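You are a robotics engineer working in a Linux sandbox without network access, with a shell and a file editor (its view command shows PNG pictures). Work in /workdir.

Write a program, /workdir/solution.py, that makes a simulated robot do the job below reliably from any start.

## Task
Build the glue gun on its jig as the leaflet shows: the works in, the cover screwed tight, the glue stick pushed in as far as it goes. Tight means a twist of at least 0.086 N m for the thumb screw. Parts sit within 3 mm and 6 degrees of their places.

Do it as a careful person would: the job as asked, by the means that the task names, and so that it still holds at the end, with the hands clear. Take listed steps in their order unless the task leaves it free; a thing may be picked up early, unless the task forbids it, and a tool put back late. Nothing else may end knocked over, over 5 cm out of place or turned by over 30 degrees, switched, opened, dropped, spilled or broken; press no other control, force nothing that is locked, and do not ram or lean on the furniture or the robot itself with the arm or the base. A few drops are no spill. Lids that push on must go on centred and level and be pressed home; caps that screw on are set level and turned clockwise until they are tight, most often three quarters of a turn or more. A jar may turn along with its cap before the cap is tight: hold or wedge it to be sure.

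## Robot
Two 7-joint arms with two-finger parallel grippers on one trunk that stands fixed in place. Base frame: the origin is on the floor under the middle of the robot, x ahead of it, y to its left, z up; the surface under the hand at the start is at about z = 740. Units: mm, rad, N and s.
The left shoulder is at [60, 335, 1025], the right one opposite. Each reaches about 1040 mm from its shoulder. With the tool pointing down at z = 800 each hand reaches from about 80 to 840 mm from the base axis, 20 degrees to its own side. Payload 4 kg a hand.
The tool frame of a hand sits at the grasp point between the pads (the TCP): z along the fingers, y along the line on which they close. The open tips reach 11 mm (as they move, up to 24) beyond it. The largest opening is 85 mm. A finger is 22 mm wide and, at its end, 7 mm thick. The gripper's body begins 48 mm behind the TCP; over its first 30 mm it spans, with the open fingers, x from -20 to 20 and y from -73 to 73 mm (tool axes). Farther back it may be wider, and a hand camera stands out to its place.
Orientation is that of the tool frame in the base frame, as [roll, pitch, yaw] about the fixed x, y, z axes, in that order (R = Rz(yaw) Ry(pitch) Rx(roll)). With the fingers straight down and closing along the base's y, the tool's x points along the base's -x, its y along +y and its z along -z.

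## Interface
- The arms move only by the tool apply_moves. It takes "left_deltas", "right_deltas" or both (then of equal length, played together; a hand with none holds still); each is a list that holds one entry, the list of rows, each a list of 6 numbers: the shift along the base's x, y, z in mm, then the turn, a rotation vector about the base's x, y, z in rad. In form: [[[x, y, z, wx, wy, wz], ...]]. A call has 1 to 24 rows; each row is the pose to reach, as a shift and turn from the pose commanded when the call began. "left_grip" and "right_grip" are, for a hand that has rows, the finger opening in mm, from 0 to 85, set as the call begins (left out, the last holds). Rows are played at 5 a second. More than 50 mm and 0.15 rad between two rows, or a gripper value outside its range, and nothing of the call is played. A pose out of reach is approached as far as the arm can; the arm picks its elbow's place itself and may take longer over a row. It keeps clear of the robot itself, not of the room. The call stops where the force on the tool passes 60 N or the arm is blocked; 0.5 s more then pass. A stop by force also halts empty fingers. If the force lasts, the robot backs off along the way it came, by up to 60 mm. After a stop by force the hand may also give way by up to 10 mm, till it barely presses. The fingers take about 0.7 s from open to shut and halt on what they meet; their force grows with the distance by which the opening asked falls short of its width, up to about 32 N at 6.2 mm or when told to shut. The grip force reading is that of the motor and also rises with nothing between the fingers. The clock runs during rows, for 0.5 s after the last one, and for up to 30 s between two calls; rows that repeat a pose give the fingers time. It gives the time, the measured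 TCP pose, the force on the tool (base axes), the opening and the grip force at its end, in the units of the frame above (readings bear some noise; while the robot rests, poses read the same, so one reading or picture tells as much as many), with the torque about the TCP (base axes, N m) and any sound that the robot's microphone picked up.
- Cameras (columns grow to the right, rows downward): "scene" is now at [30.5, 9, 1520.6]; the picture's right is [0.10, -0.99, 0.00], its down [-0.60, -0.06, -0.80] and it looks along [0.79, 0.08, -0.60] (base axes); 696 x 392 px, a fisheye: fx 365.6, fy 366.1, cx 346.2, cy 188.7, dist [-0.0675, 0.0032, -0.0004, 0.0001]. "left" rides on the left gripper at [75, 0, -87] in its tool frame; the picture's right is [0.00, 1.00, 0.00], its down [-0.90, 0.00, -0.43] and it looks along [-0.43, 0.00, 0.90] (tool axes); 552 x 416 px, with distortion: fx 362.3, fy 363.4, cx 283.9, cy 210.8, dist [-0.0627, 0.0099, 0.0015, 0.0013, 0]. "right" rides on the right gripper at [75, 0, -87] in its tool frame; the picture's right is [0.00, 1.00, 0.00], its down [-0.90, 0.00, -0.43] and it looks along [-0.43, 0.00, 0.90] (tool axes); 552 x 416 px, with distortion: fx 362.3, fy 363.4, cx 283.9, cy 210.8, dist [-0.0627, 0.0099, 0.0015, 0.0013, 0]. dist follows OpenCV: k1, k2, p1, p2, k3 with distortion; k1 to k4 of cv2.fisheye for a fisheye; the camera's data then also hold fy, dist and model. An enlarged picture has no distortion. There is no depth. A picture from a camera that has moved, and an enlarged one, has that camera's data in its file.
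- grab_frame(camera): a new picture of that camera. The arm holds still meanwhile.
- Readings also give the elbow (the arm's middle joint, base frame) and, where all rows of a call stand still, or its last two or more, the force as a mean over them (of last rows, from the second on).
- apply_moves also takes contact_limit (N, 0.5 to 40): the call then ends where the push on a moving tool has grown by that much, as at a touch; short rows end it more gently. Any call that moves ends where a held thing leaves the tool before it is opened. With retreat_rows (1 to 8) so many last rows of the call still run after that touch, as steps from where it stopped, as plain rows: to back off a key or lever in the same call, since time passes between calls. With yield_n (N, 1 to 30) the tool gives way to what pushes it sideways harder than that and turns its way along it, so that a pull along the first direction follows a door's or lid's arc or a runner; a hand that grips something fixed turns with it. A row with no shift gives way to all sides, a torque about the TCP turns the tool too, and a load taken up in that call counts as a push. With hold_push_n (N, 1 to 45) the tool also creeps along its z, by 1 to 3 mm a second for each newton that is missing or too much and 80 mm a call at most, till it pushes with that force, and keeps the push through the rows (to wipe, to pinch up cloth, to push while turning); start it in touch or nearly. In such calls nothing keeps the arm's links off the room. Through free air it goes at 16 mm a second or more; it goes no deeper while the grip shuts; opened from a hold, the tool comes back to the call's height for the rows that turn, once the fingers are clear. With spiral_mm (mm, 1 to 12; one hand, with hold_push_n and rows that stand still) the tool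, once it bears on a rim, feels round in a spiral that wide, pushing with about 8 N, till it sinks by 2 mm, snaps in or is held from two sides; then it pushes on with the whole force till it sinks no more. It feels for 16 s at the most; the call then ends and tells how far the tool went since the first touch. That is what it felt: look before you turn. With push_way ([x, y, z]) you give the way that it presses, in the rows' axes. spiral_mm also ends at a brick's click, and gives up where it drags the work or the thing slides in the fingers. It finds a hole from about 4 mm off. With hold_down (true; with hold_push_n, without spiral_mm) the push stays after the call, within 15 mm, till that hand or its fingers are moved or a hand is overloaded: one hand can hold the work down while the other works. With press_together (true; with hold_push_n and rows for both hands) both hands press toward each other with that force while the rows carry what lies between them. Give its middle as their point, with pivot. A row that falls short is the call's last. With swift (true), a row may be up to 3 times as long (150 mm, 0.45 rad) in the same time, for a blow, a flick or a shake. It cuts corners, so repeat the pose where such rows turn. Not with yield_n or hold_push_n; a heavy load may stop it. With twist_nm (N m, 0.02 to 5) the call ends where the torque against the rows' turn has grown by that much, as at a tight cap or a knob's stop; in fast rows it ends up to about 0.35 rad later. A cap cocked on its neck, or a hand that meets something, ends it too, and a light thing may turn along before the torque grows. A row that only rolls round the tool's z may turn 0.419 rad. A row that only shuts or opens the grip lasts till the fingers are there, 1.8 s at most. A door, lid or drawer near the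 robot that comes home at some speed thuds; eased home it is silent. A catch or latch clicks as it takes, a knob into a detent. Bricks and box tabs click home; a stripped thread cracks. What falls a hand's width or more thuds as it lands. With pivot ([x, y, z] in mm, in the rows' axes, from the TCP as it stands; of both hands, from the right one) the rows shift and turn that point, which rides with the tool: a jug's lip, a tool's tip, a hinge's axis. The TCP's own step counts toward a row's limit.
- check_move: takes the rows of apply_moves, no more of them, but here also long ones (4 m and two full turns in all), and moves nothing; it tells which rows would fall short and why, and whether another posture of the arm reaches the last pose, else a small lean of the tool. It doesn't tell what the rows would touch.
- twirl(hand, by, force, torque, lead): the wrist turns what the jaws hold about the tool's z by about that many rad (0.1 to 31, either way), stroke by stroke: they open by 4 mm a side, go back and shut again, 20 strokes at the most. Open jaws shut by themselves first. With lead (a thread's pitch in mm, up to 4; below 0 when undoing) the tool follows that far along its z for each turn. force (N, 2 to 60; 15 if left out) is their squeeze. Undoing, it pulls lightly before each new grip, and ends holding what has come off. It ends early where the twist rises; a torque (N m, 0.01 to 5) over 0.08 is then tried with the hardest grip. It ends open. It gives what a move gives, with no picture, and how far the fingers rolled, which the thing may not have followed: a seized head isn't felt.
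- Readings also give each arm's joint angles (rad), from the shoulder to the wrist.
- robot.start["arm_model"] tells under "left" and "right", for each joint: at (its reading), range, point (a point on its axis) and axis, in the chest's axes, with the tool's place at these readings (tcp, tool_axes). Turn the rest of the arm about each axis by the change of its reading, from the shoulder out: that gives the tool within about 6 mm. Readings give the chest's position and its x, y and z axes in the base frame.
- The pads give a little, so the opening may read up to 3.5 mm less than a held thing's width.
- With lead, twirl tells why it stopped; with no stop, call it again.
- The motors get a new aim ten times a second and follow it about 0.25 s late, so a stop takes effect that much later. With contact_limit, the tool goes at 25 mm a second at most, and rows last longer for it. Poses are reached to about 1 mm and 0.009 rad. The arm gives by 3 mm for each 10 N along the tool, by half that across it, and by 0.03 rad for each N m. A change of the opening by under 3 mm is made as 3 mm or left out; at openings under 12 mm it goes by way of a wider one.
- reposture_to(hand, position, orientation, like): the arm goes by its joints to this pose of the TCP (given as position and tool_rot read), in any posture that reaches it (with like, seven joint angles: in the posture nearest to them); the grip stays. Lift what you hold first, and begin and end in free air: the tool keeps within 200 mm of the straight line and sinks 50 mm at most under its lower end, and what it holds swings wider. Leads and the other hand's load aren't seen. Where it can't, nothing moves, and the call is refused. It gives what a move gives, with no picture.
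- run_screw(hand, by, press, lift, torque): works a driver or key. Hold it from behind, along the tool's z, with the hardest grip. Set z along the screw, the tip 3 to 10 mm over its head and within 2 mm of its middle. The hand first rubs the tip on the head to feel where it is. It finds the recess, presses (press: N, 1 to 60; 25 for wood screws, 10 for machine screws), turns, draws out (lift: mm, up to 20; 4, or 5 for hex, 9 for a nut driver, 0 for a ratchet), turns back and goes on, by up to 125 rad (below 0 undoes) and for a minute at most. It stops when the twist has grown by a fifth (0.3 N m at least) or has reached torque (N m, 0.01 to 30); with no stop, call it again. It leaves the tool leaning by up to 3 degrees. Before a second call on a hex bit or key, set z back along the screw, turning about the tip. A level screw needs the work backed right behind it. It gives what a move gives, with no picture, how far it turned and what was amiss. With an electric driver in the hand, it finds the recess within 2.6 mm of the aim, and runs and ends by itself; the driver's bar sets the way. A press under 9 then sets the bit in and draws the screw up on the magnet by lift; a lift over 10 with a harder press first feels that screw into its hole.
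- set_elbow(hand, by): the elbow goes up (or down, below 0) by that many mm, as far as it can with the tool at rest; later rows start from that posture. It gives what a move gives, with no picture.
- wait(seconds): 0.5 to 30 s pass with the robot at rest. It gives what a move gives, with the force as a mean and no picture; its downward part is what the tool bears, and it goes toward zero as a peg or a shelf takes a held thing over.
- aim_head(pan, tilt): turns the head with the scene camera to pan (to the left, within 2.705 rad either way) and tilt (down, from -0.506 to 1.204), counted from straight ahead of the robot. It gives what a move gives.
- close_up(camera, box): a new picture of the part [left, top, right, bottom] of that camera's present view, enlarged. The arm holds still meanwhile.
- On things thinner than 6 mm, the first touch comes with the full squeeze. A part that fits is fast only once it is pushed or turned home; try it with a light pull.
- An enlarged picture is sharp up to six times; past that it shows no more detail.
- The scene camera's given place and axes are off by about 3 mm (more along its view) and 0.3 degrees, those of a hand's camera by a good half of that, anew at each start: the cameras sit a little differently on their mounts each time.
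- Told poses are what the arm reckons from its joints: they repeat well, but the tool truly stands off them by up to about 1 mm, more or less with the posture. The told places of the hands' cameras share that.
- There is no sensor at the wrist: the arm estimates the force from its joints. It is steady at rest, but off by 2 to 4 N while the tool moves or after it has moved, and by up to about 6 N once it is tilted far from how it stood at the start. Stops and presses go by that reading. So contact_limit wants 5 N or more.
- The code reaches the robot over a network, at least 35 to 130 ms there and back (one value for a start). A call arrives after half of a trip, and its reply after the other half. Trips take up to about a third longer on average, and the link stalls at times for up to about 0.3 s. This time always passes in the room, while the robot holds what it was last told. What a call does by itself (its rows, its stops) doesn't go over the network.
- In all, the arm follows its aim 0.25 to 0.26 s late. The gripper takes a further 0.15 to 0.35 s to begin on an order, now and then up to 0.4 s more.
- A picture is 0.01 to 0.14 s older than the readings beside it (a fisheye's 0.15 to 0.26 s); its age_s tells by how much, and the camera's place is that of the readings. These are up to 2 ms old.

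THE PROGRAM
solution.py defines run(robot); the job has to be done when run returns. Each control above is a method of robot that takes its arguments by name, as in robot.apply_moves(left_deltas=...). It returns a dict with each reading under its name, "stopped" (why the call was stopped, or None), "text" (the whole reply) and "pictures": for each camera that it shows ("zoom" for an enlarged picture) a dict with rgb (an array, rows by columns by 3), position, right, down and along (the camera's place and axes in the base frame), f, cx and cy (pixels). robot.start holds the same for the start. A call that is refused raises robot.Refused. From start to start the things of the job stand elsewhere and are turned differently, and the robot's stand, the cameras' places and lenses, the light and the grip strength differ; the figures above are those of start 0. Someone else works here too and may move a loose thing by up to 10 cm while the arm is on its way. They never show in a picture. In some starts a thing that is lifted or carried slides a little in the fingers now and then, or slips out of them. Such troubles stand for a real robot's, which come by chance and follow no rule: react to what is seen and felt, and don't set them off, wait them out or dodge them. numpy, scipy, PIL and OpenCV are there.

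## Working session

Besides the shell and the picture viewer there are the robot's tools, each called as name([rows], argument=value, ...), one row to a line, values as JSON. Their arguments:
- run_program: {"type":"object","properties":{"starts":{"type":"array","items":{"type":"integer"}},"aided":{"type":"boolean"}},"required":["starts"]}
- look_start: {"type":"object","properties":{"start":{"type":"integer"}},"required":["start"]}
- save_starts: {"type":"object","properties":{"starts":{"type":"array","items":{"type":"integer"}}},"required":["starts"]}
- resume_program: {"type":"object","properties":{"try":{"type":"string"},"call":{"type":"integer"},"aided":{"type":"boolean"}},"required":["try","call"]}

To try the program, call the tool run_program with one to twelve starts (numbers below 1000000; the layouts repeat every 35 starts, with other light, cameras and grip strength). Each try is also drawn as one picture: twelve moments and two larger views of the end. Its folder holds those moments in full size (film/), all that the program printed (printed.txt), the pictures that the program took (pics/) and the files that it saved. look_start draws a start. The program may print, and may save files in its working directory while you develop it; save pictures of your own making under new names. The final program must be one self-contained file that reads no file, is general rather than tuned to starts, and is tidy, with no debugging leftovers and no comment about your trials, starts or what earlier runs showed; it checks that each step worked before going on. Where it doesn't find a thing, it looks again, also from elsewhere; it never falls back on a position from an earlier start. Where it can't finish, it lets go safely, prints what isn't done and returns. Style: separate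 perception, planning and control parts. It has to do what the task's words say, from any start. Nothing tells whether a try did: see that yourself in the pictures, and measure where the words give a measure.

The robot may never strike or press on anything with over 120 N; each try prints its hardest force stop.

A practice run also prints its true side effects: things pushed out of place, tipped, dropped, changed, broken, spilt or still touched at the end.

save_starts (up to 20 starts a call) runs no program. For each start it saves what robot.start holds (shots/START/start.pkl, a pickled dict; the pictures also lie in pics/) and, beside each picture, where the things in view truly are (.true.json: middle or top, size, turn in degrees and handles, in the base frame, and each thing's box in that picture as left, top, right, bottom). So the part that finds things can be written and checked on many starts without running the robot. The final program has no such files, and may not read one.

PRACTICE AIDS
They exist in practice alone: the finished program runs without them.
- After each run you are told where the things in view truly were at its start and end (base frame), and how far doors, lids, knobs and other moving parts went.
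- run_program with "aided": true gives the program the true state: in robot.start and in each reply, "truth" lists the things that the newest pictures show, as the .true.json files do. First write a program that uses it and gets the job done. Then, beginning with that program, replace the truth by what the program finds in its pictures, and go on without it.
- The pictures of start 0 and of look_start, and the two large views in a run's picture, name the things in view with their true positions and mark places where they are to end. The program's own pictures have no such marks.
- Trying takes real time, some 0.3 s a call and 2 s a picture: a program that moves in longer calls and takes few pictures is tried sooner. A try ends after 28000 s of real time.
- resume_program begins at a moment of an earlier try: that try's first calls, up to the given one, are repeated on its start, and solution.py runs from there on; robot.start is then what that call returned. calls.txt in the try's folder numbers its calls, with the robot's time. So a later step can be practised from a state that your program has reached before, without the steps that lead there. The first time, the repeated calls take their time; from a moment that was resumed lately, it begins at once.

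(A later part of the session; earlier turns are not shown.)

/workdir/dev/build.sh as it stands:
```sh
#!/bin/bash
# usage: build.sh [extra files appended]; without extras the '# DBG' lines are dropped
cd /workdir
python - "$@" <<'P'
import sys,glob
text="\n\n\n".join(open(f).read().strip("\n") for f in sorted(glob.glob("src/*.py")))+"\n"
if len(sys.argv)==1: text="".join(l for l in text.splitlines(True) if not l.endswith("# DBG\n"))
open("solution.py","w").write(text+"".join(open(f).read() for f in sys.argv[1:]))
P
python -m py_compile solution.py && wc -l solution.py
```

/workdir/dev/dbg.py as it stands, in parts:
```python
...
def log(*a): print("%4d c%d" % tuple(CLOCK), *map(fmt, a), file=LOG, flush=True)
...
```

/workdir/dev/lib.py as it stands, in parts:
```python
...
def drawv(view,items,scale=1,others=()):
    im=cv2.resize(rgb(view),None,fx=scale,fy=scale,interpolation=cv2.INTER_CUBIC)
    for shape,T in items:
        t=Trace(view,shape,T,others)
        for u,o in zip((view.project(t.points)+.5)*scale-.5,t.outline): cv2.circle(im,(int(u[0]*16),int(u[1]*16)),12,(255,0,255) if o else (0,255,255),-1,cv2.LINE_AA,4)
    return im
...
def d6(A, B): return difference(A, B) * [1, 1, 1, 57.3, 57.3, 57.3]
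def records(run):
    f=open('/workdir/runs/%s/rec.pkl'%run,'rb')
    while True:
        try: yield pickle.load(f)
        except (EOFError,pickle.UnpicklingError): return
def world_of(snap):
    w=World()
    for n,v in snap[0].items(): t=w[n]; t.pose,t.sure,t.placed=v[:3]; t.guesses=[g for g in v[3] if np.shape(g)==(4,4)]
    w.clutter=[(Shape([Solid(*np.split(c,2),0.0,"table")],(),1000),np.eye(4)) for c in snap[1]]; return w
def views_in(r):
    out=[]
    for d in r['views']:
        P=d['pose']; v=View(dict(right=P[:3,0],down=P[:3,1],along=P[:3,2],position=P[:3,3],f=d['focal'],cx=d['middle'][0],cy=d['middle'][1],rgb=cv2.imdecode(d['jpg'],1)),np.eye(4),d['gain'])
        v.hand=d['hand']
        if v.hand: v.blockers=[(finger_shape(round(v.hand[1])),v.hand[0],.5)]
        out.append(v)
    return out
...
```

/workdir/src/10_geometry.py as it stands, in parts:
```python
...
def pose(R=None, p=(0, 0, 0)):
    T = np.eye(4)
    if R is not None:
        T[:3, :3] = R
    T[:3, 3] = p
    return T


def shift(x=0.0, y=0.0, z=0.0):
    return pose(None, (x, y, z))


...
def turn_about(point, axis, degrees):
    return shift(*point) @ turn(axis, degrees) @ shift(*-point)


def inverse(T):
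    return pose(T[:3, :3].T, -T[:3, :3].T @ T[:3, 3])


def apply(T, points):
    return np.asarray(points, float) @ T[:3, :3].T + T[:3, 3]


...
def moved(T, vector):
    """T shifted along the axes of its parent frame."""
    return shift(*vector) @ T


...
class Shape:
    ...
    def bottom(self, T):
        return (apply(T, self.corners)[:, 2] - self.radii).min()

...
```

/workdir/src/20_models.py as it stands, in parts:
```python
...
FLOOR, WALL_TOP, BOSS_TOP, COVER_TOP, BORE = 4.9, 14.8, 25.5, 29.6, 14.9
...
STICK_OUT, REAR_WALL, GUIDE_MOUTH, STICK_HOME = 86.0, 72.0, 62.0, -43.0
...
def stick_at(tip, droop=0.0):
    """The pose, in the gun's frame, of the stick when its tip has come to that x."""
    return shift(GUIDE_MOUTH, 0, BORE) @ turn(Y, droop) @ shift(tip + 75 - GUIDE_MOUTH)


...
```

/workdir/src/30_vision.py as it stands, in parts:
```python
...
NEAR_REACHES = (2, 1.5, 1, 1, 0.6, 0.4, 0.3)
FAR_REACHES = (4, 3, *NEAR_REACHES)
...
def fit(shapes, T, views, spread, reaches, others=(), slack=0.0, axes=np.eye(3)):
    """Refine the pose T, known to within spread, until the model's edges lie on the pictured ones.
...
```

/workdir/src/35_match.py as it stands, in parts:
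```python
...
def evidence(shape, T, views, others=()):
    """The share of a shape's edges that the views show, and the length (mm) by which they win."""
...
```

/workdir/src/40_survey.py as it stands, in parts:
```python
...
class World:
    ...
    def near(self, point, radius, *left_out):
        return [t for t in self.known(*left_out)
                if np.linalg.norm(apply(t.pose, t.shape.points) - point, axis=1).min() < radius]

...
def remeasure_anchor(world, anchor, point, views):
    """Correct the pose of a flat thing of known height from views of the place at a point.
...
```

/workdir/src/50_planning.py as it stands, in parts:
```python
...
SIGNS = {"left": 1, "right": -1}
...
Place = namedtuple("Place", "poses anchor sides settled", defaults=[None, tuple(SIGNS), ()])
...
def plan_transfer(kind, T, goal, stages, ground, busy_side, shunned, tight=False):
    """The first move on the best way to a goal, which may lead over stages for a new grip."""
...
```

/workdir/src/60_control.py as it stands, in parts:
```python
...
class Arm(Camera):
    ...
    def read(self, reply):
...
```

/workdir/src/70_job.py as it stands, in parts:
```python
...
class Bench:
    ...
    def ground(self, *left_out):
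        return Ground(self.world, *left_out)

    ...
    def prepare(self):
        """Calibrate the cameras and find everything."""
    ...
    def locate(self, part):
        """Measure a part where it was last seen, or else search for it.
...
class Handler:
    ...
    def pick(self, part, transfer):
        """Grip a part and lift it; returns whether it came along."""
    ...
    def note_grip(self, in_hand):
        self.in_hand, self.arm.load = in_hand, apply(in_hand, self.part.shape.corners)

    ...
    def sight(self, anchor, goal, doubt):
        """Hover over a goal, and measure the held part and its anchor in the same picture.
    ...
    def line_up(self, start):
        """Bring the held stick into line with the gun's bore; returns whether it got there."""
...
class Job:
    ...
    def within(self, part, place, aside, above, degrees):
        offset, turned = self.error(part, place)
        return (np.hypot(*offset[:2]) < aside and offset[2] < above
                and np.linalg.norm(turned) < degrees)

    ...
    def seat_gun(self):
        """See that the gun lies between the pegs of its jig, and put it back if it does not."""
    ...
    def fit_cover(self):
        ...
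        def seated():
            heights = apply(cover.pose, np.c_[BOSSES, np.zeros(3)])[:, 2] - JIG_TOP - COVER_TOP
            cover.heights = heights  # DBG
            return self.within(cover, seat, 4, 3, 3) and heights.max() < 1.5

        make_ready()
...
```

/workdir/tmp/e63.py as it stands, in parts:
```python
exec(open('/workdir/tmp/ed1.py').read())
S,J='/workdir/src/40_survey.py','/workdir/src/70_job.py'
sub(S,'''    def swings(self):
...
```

View /workdir/tmp/a.png

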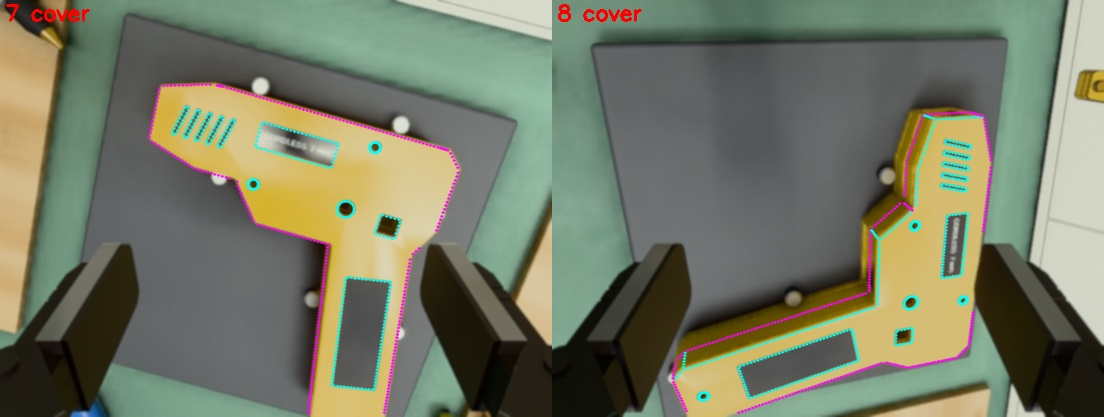

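```bash
cd /workdir && cat dev/lib.py; sed -n 55,82p src/20_models.py; head -5 runs/064_start350/calls.txt; grep -n "def opening_for" -A6 src/*.py; for d in runs/063_* runs/064_* runs/067_*; do echo $d $(wc -l < $d/calls.txt) $(grep -oE "grip[^,]*" $d/calls.txt | sort | uniq -c | awk '{printf "%s:%s ", $NF, $1}' | cut -c1-150); done
```

```text
import glob,pickle,sys,time,os
for _f in sorted(glob.glob('/workdir/src/*.py')): exec(compile(open(_f).read(),_f,'exec'))
sys.path.insert(0,"/workdir/dev"); import vz
np.set_printoptions(precision=3,suppress=True,linewidth=160)
def toolpose(p): return pose(Rotation.from_euler('xyz',p['rpy']).as_matrix(),p['tcp'])
def rgb(view): return (np.clip(view.light,0,1)**(1/2.2)*255).astype(np.uint8)
def drawv(view,items,scale=1,others=()):
    im=cv2.resize(rgb(view),None,fx=scale,fy=scale,interpolation=cv2.INTER_CUBIC)
    for shape,T in items:
        t=Trace(view,shape,T,others)
        for u,o in zip((view.project(t.points)+.5)*scale-.5,t.outline): cv2.circle(im,(int(u[0]*16),int(u[1]*16)),12,(255,0,255) if o else (0,255,255),-1,cv2.LINE_AA,4)
    return im
TN = {"sleeve": "red stick sleeve", "carriage": "white feed carriage", "guide": "black stick guide", "heater": "heater", "pilot light": "pilot light module", "switch": "power switch",
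      "trigger": "glue gun trigger", "cell": "battery cell", "screw": "thumb screw", "stick": "long glue stick", "charging module": "charging module", "housing": "glue gun housing", "cover": "glue gun cover"}
def mkview(r,gain=1):
    P=r['pose']; v=View(dict(right=P[:3,0],down=P[:3,1],along=P[:3,2],position=P[:3,3],f=r['focal'],cx=r['middle'][0],cy=r['middle'][1],rgb=cv2.imdecode(r['png'],1)),np.eye(4),gain)
    if r['cam']!='scene' and r['tag']!='cal': v.blockers=[(finger_shape(round(r['width'])),r['hand'],.5)]
    v.tag,v.cam,v.centre=r['tag'],r['cam'],r.get('centre'); return v
def datafiles(): return {int(f.split('_start')[1].split('/')[0]):f for f in sorted(glob.glob('/workdir/runs/*/data.pkl'))}
def load(s):
    d=pickle.load(open(datafiles()[s],'rb'))
    if s==19:
        from_=pickle.load(open('/workdir/data/fix19.pkl','rb'))
        for r in d['views']:
            if r['cam']=='left' and r['tag']!='cal': r['pose']=r['hand']@from_@inverse(r['hand'])@r['pose']
    g={}; w=mkview(d['views'][0]); g['scene']=white_balance(w,np.array([400,0,740.]),(50,300))
    for cam in SIGNS: g[cam]=np.array(TABLE_TONE)/np.median(mkview([r for r in d['views'] if r['cam']==cam and r['tag']=='cal'][1]).light[20:200,230:320].reshape(-1,3),0)
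    return [mkview(r,g[r['cam']]) for r in d['views']],d['truth']
def d6(A, B): return difference(A, B) * [1, 1, 1, 57.3, 57.3, 57.3]
def records(run):
    f=open('/workdir/runs/%s/rec.pkl'%run,'rb')
    while True:
        try: yield pickle.load(f)
        except (EOFError,pickle.UnpicklingError): return
def world_of(snap):
    w=World()
    for n,v in snap[0].items(): t=w[n]; t.pose,t.sure,t.placed=v[:3]; t.guesses=[g for g in v[3] if np.shape(g)==(4,4)]
    w.clutter=[(Shape([Solid(*np.split(c,2),0.0,"table")],(),1000),np.eye(4)) for c in snap[1]]; return w
def views_in(r):
    out=[]
    for d in r['views']:
        P=d['pose']; v=View(dict(right=P[:3,0],down=P[:3,1],along=P[:3,2],position=P[:3,3],f=d['focal'],cx=d['middle'][0],cy=d['middle'][1],rgb=cv2.imdecode(d['jpg'],1)),np.eye(4),d['gain'])
        v.hand=d['hand']
        if v.hand: v.blockers=[(finger_shape(round(v.hand[1])),v.hand[0],.5)]
        out.append(v)
    return out
import json
def picview(run,n,gain=1):
    d=json.load(open('/workdir/runs/%s/pics/%03d_zoom.json'%(run,n))); d['rgb']=cv2.imread('/workdir/runs/%s/pics/%03d_zoom.png'%(run,n))[...,::-1]
    return View(d,np.eye(4),gain)
def wide_of(run):
    n=int(sorted(glob.glob('/workdir/runs/%s/pics/*_scene.png'%run))[1].split('/')[-1][:3])
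    g=white_balance(picview(run,n+1),np.array([400,0,740.]),(50,300)); return picview(run,n+2,g)
    solids += [rod((*PIN, 1), (*PIN, 23.9), 5.1, "yellow"),
               rod((*PIN, 23.9), (*PIN, 24.7), 5.1, "yellow", end_diameter=3.6)]
    return Shape(solids, [hole((x, y, BOSS_TOP), Z, 4.2) for x, y in BOSSES], 2.0)


def jig_shape():
    return Shape([box((-123, 107), (-172, 48), (-12, 0), "slate", 2.2)]
                 + [rod((x, y, 0), (x, y, 8), 10, "steel", sides=12) for x, y in PEGS], (), 6.0)


def cover_shape(depth):
    marks = [hole((x, y, 0), Z, 5.3) for x, y in BOSSES]
    marks += [hole((23.5, -21, 0), Z, 8.7), label(47, -24, 10.8, 10.8), label(-10, 4, 40, 13),
              label(52.5, -87.1, 24, 66, 10.5)]
    marks += [label(-70 + 6 * i, 0, 2, 16, -15) for i in range(5)]
    solids = [prism(OUTLINE[piece], -depth, 0, "yellow", 1.0) for piece in PIECES]
    return Shape(solids, marks, 2.0)


def left_board_shape():
    return Shape([box((-80, 80), (-110, 110), (-8, 0), "wood", 0.5),
                  rod((45, -30.5, -1), (45, -30.5, 6), 4.6, "wood", sides=8),
                  *(box((x - 2, x + 2), (-80, -30), (-1, 8), "wood") for x in (-11.5, 11.5))],
                 (), 3.0)


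def right_board_shape():
    solids = [box((-100, 100), (-125, 125), (-8, 0), "wood", 0.5),
1 2.8 s apply_moves
2 5.4 s apply_moves
3 5.4 s close_up
4 7.0 s apply_moves
5 7.0 s close_up
src/50_planning.py:169:def opening_for(width, tight):
src/50_planning.py-170-    """How wide the fingers open around a part."""
src/50_planning.py-171-    return max(width + (3.5 if tight else 7), 12.5)
src/50_planning.py-172-
src/50_planning.py-173-
src/50_planning.py-174-def aversion(poses, failures):
src/50_planning.py-175-    """What it costs that hand poses are like ones that have failed."""
runs/063_start58 698
runs/063_start59 771
runs/063_start60 806
runs/063_start61 838
runs/063_start62 844
runs/063_start63 848
runs/063_start64 770
runs/063_start65 797
runs/063_start66 879
runs/063_start67 900
runs/063_start68 748
runs/063_start69 767
runs/064_start350 820
runs/064_start351 1305
runs/064_start352 731
runs/064_start353 719
runs/064_start354 2352
runs/064_start355 864
runs/064_start356 812
runs/064_start357 899
runs/064_start358 850
runs/064_start359 879
runs/064_start360 839
runs/064_start361 855
runs/067_start362 1127
```

```bash
cd /workdir && grep -n "^def fit" -A62 src/30*.py; grep -n "^def evidence" -A25 src/30*.py; grep -n "^def refine" -A22 src/3*.py; grep -n "REACHES *=" src/*.py
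```

```text
108:def fit(shapes, T, views, spread, reaches, others=(), slack=0.0, axes=np.eye(3)):
109-    """Refine the pose T, known to within spread, until the model's edges lie on the pictured ones.
110-
111-    shapes is one shape, or one for each view. Each view may be off by slack on its own.
112-    spread holds three shifts and three turns, along and about the axes.
113-    """
114-    shapes = shapes if isinstance(shapes, list) else [shapes] * len(views)
115-    root = np.kron(np.eye(2), axes) / spread
116-    prior, start = root @ root.T, T
117-    own, play = [np.zeros(6) for _ in views], np.repeat([slack, slack / 300], 3) ** 2
118-    for reach in reaches:
119-        normal, pull, parts = prior.copy(), prior @ difference(start, T), []
120-        for shape, view, offset in zip(shapes, views, own):
121-            trace = Trace(view, shape, nudged(T, offset), others)
122-            A, b = np.zeros((6, 6)), np.zeros(6)
123-            if len(trace.points) > 5:
124-                error, contrast = trace.edges(reach)
125-                noise = 0.05 + 0.3 * trace.pixel
126-                weight = np.minimum(contrast / 15, 1) / (1 + (error / max(reach / 3, noise)) ** 2)
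127-                weight *= np.where(trace.outline, 1, 0.4)
128-                weight *= np.where(trace.side[:, 2] < -0.2, 0.5, 1)
129-                J = np.c_[trace.side, np.cross(trace.points - T[:3, 3], trace.side)]
130-                weighted = J.T * weight / (8 * noise ** 2)
131-                H = weighted @ J
132-                loosen = np.linalg.inv(np.eye(6) + H * play)
133-                A, b = loosen @ H, loosen @ (weighted @ error + H @ offset)
134-            normal, pull = normal + A, pull + b
135-            parts.append((A, b))
136-        step = np.linalg.solve(normal, pull)
137-        own = [play * (b - A @ step) for A, b in parts]
138-        T = nudged(T, step)
139-    return T
140-
141-
src/35_match.py:165:def refine(kind, T, views, span, degrees, rise, others=()):
src/35_match.py-166-    """Measure a thing that has shifted by up to span, and turned a little, from the pose T."""
src/35_match.py-167-    shape, centre = kind.shape, apply(T, kind.shape.centre)
src/35_match.py-168-    cell = np.clip(shape.reach / 90, 0.8, 1.5)
src/35_match.py-169-    count = int(np.radians(degrees) * shape.reach / (2 * cell) + 0.5)
src/35_match.py-170-    turned = [turn(Z, degrees * i / max(count, 1)) @ T for i in range(-count, count + 1)]
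src/35_match.py-171-    cues = [Cues(view, centre, cell) for view in views]
src/35_match.py-172-    T = match(kind, cues, centre, span, [shape.bottom(T)], turned, others)[0][1]
src/35_match.py-173-    spread = (2, 2, rise, 1e-3, 1e-3, 3 / shape.reach)
src/35_match.py-174-    return fit(shape, T, views, spread, (3, *NEAR_REACHES), others, 0.3 * (len(views) - 1))
src/35_match.py-175-
src/35_match.py-176-
src/35_match.py-177-def evidence(shape, T, views, others=()):
src/35_match.py-178-    """The share of a shape's edges that the views show, and the length (mm) by which they win."""
src/35_match.py-179-    shown = length = 0.0
src/35_match.py-180-    for view in views:
src/35_match.py-181-        trace = Trace(view, shape, T, others)
src/35_match.py-182-        if len(trace.points) > 5:
src/35_match.py-183-            slack = 0.25 + 0.6 * trace.pixel
src/35_match.py-184-            error, contrast = trace.edges(2 * slack)
src/35_match.py-185-            weights = np.where(trace.outline, 1, 0.5) * trace.length
src/35_match.py-186-            shown += weights @ (contrast / (contrast + 4) * np.exp(-(error / slack) ** 2 / 2))
src/35_match.py-187-            length += weights.sum()
src/30_vision.py:6:NEAR_REACHES = (2, 1.5, 1, 1, 0.6, 0.4, 0.3)
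src/30_vision.py:7:FAR_REACHES = (4, 3, *NEAR_REACHES)
```

```bash
cd /workdir && cat > dev/z1.py <<'E'
exec(open('/workdir/dev/lib.py').read())
ims=[]
for run in ('066_start350','066_start351'):
    for r in records(run):
        if r['what']=='anchor' and r['name']=='jig' and r['call']>=100:
            w=world_of(r['world']); vs=views_in(r); jig=w['jig']
            others=[(t.shape, t.pose, 0.5) for t in w.near(r['point'], 110, jig) if t.shape.bottom(t.pose) > jig.shape.bottom(jig.pose) + 1 and t.name != "leaflet"]
            for v in vs:
                T=fit(jig.shape,jig.pose,[v],(1,1,3,.001,.001,.01),FAR_REACHES,others); C=fit(w['cover'].shape,w['housing'].pose@shift(z=COVER_TOP),[v],(1,1,3,.001,.001,.01),FAR_REACHES)
                print(run,r['call'],r['side'],'single jig',d6(T,jig.pose)[[0,1,2,5]],evidence(jig.shape,T,[v],others),'cover',d6(C,w['housing'].pose@shift(z=COVER_TOP))[[0,1,2,5]])
            C=fit(w['cover'].shape,w['housing'].pose@shift(z=COVER_TOP),vs,(3,3,3,.001,.001,.01),FAR_REACHES,(),0.4); print(' both: cover',d6(C,w['housing'].pose@shift(z=COVER_TOP))[[0,1,2,5]])
            for dz in (-2,0,2):
                T=fit(jig.shape,moved(jig.pose,dz*Z),vs,(1,1,1,.001,.001,.01),NEAR_REACHES,others,0.4); print(' both: jig',dz,d6(T,jig.pose)[[0,1,2,5]],evidence(jig.shape,T,vs,others))
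            rise=remeasure_anchor(w,jig,r['point'],vs)
            ims.append(np.hstack([drawv(v,[(jig.shape,jig.pose)],1.6,others) for v in vs])); break
cv2.imwrite('/workdir/tmp/a.png',np.vstack(ims)[...,::-1])
E
timeout 200 python dev/z1.py; grep -h "error cover" runs/0[45]*/log.txt runs/06[0-5]*/log.txt 2>/dev/null | sed -E 's/.*\) \[(.*)\]/\1/' | awk '{m=$1; if($2>m)m=$2; if($3>m)m=$3; n=$1; if($2<n)n=$2; if($3<n)n=$3; printf "%.1f %s\n", m, (m-n<0.35?"level":"tilt")}' | sort -n | uniq -c | tr '\n' ';'
```

```text
066_start350 100 right single jig [ 0.1    0.769  0.325 -0.338] (np.float64(0.47178935912464526), np.float64(135.88286510554678)) cover [-0.191  0.61   1.623  0.337]
066_start350 100 right single jig [ 0.243 -0.201 -1.002  0.164] (np.float64(0.632915258598257), np.float64(230.35929290743715)) cover [-1.087  0.996  1.314  0.32 ]
 both: cover [-0.635  0.801  1.431  0.333]
 both: jig -2 [-0.014 -0.159 -1.212  0.06 ] (np.float64(0.6315859795475918), np.float64(476.7839669611522))
 both: jig 0 [-0.    -0.147 -0.994  0.062] (np.float64(0.6310622083081373), np.float64(476.03084184510243))
 both: jig 2 [0.111 0.326 1.079 0.014] (np.float64(0.40331468311752255), np.float64(159.95050472375152))
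066_start351 100 right single jig [-0.977  0.089 -1.09  -0.037] (np.float64(0.6326850567945691), np.float64(237.70757239130225)) cover [-0.012 -0.632  1.066 -0.016]
066_start351 100 right single jig [-0.147 -0.681 -1.411  0.169] (np.float64(0.6326457517937366), np.float64(230.73791754250692)) cover [ 0.101 -0.69   1.301 -0.021]
 both: cover [ 0.052 -0.664  1.17  -0.022]
 both: jig -2 [-0.373 -0.312 -1.33  -0.01 ] (np.float64(0.5229199591637108), np.float64(306.53040414985725))
 both: jig 0 [-0.118 -0.174 -0.607  0.041] (np.float64(0.5276017981544869), np.float64(325.39990555778684))
 both: jig 2 [-0.003 -0.15   0.003  0.074] (np.float64(0.5125400572944012), np.float64(313.3471346239537))
      2 -0.3 level;      1 -0.1 level;      2 -0.0 level;      1 0.1 level;      3 0.3 level;      4 0.4 level;      6 0.5 level;     22 0.6 level;     23 0.7 level;     26 0.8 level;     14 0.9 level;      8 1.0 level;      5 1.1 level;      2 1.2 level;      1 1.3 level;      3 1.4 level;      1 1.5 level;      1 1.6 level;
```

View /workdir/tmp/a.png

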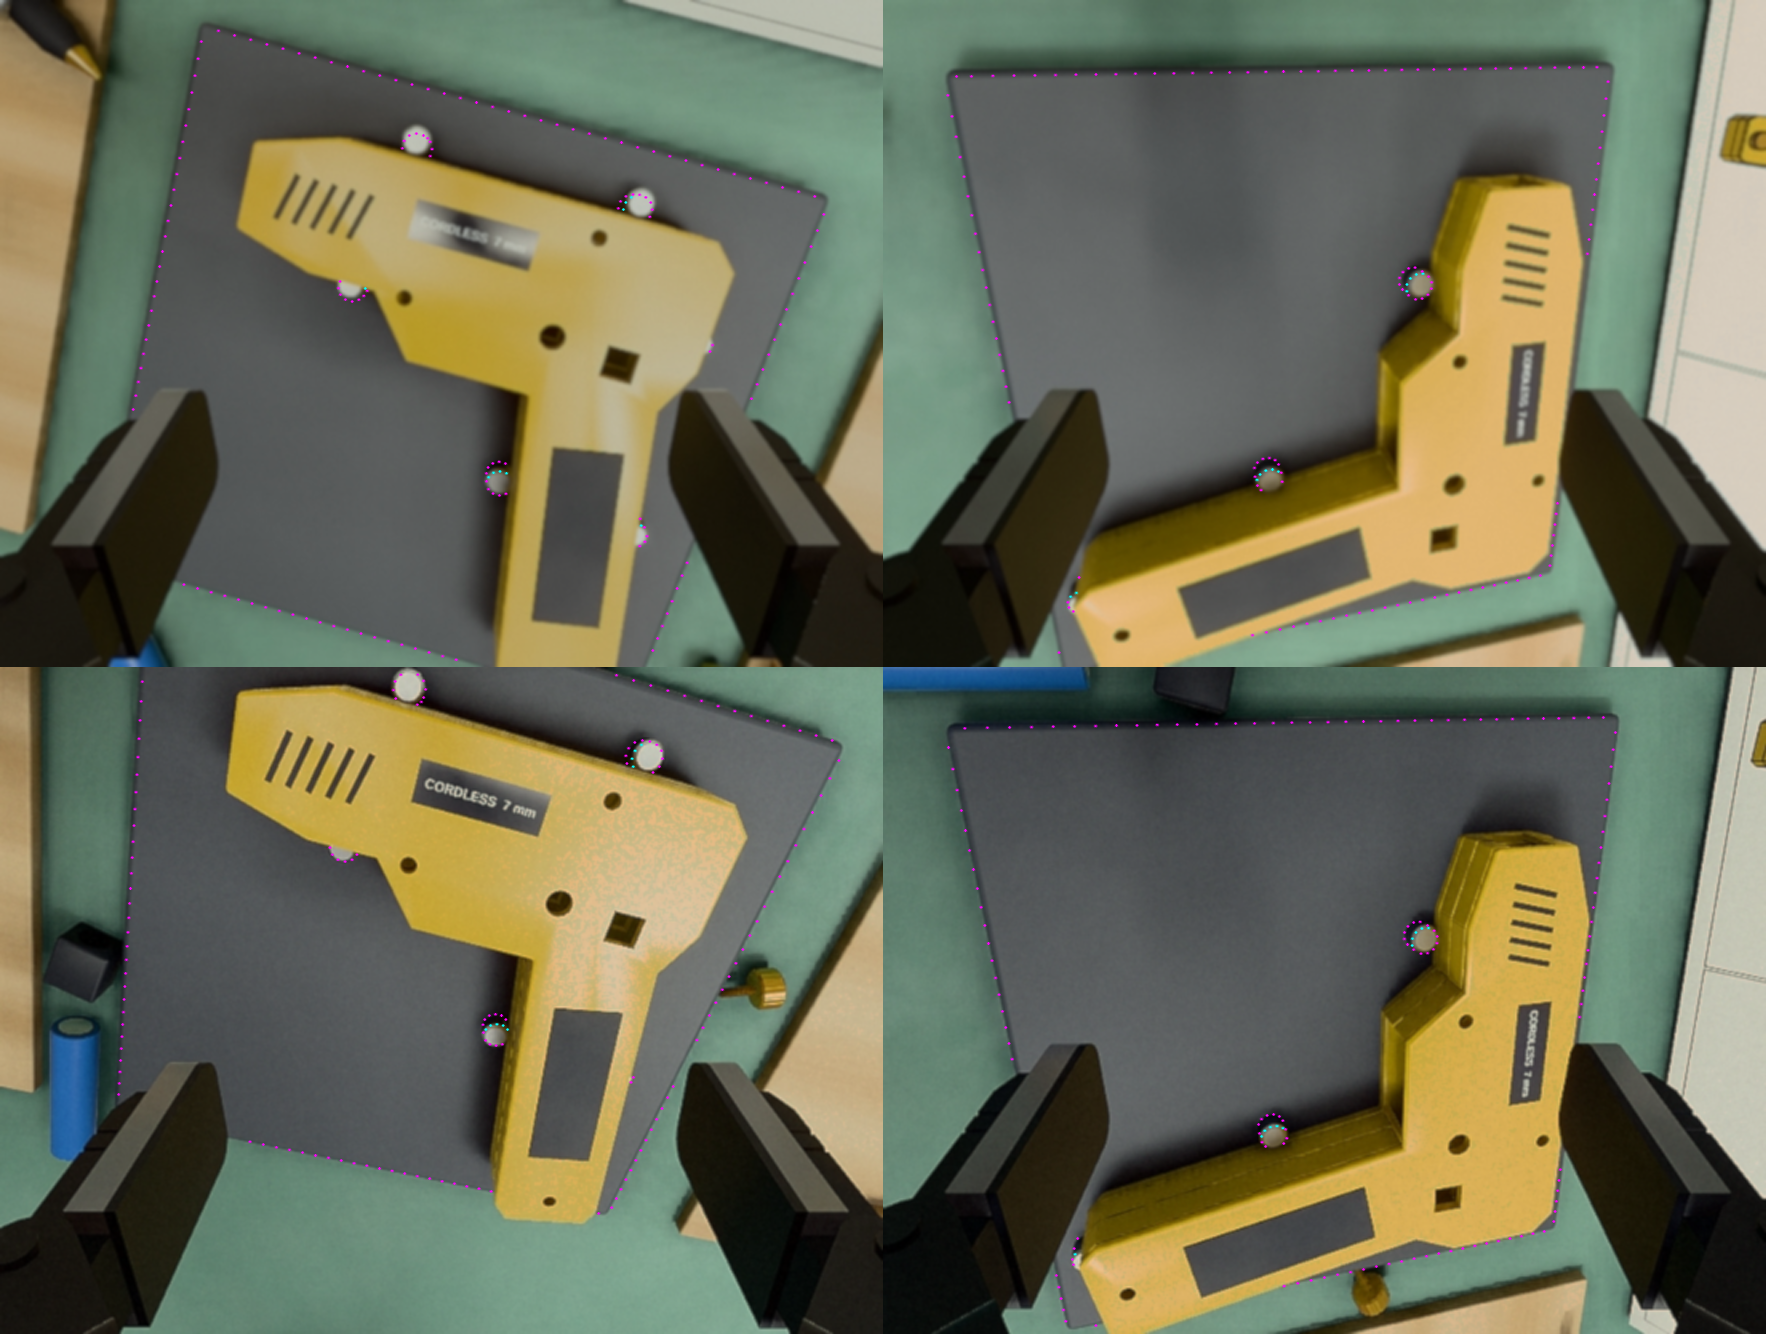

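```bash
cd /workdir && python - <<'E'
p='src/70_job.py'; s=open(p).read()
old="""            return self.within(cover, seat, 4, 3, 3) and heights.max() < 1.5
"""
new="""            flush = heights.max() < 1.5 or np.ptp(heights) < 0.4
            return flush and self.within(cover, seat, 4, 3.3, 3)
"""
assert old in s; open(p,'w').write(s.replace(old,new))
E
cat > dev/y21.py <<'E'
def experiment(job):
    w, b, h = job.world, job.bench, job.hands
    b.prepare(); job.check_works = lambda: None
    log("== cover"); job.fit_cover(); log("== check shut"); job.seat_gun()
    log("== stick"); stick = w["stick"]; b.locate(stick)
    tr = plan_transfer(stick.kind, stick.pose, Place([job.gun @ stick_at(x) for x in (STICK_OUT, 20, STICK_HOME)], w["cover"], ["right"]), [], b.ground(stick), "right", {s: [] for s in SIGNS})
    if tr and h.pick(stick, tr):
        tie = inverse(job.gun) @ tr.end; h.sight(w["cover"], job.gun @ shift(-105, 0, 6) @ tie, True); true = h.in_hand
        for angle in (0, 3, -2):
            log("== bias", angle); h.note_grip(turn_about(17 * Z, Y, angle) @ true); t = time.process_time(); r = h.line_up(job.gun @ tie)
            log("   left over at tip", apply(h.in_hand, -75 * X) - apply(true, -75 * X), r, "cpu", time.process_time() - t)
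_run = run
def run(robot):
    _run(robot); raise RuntimeError("experiment only, not the job")
E
dev/build.sh dev/dbg.py dev/y21.py
```

```text
2927 solution.py
```

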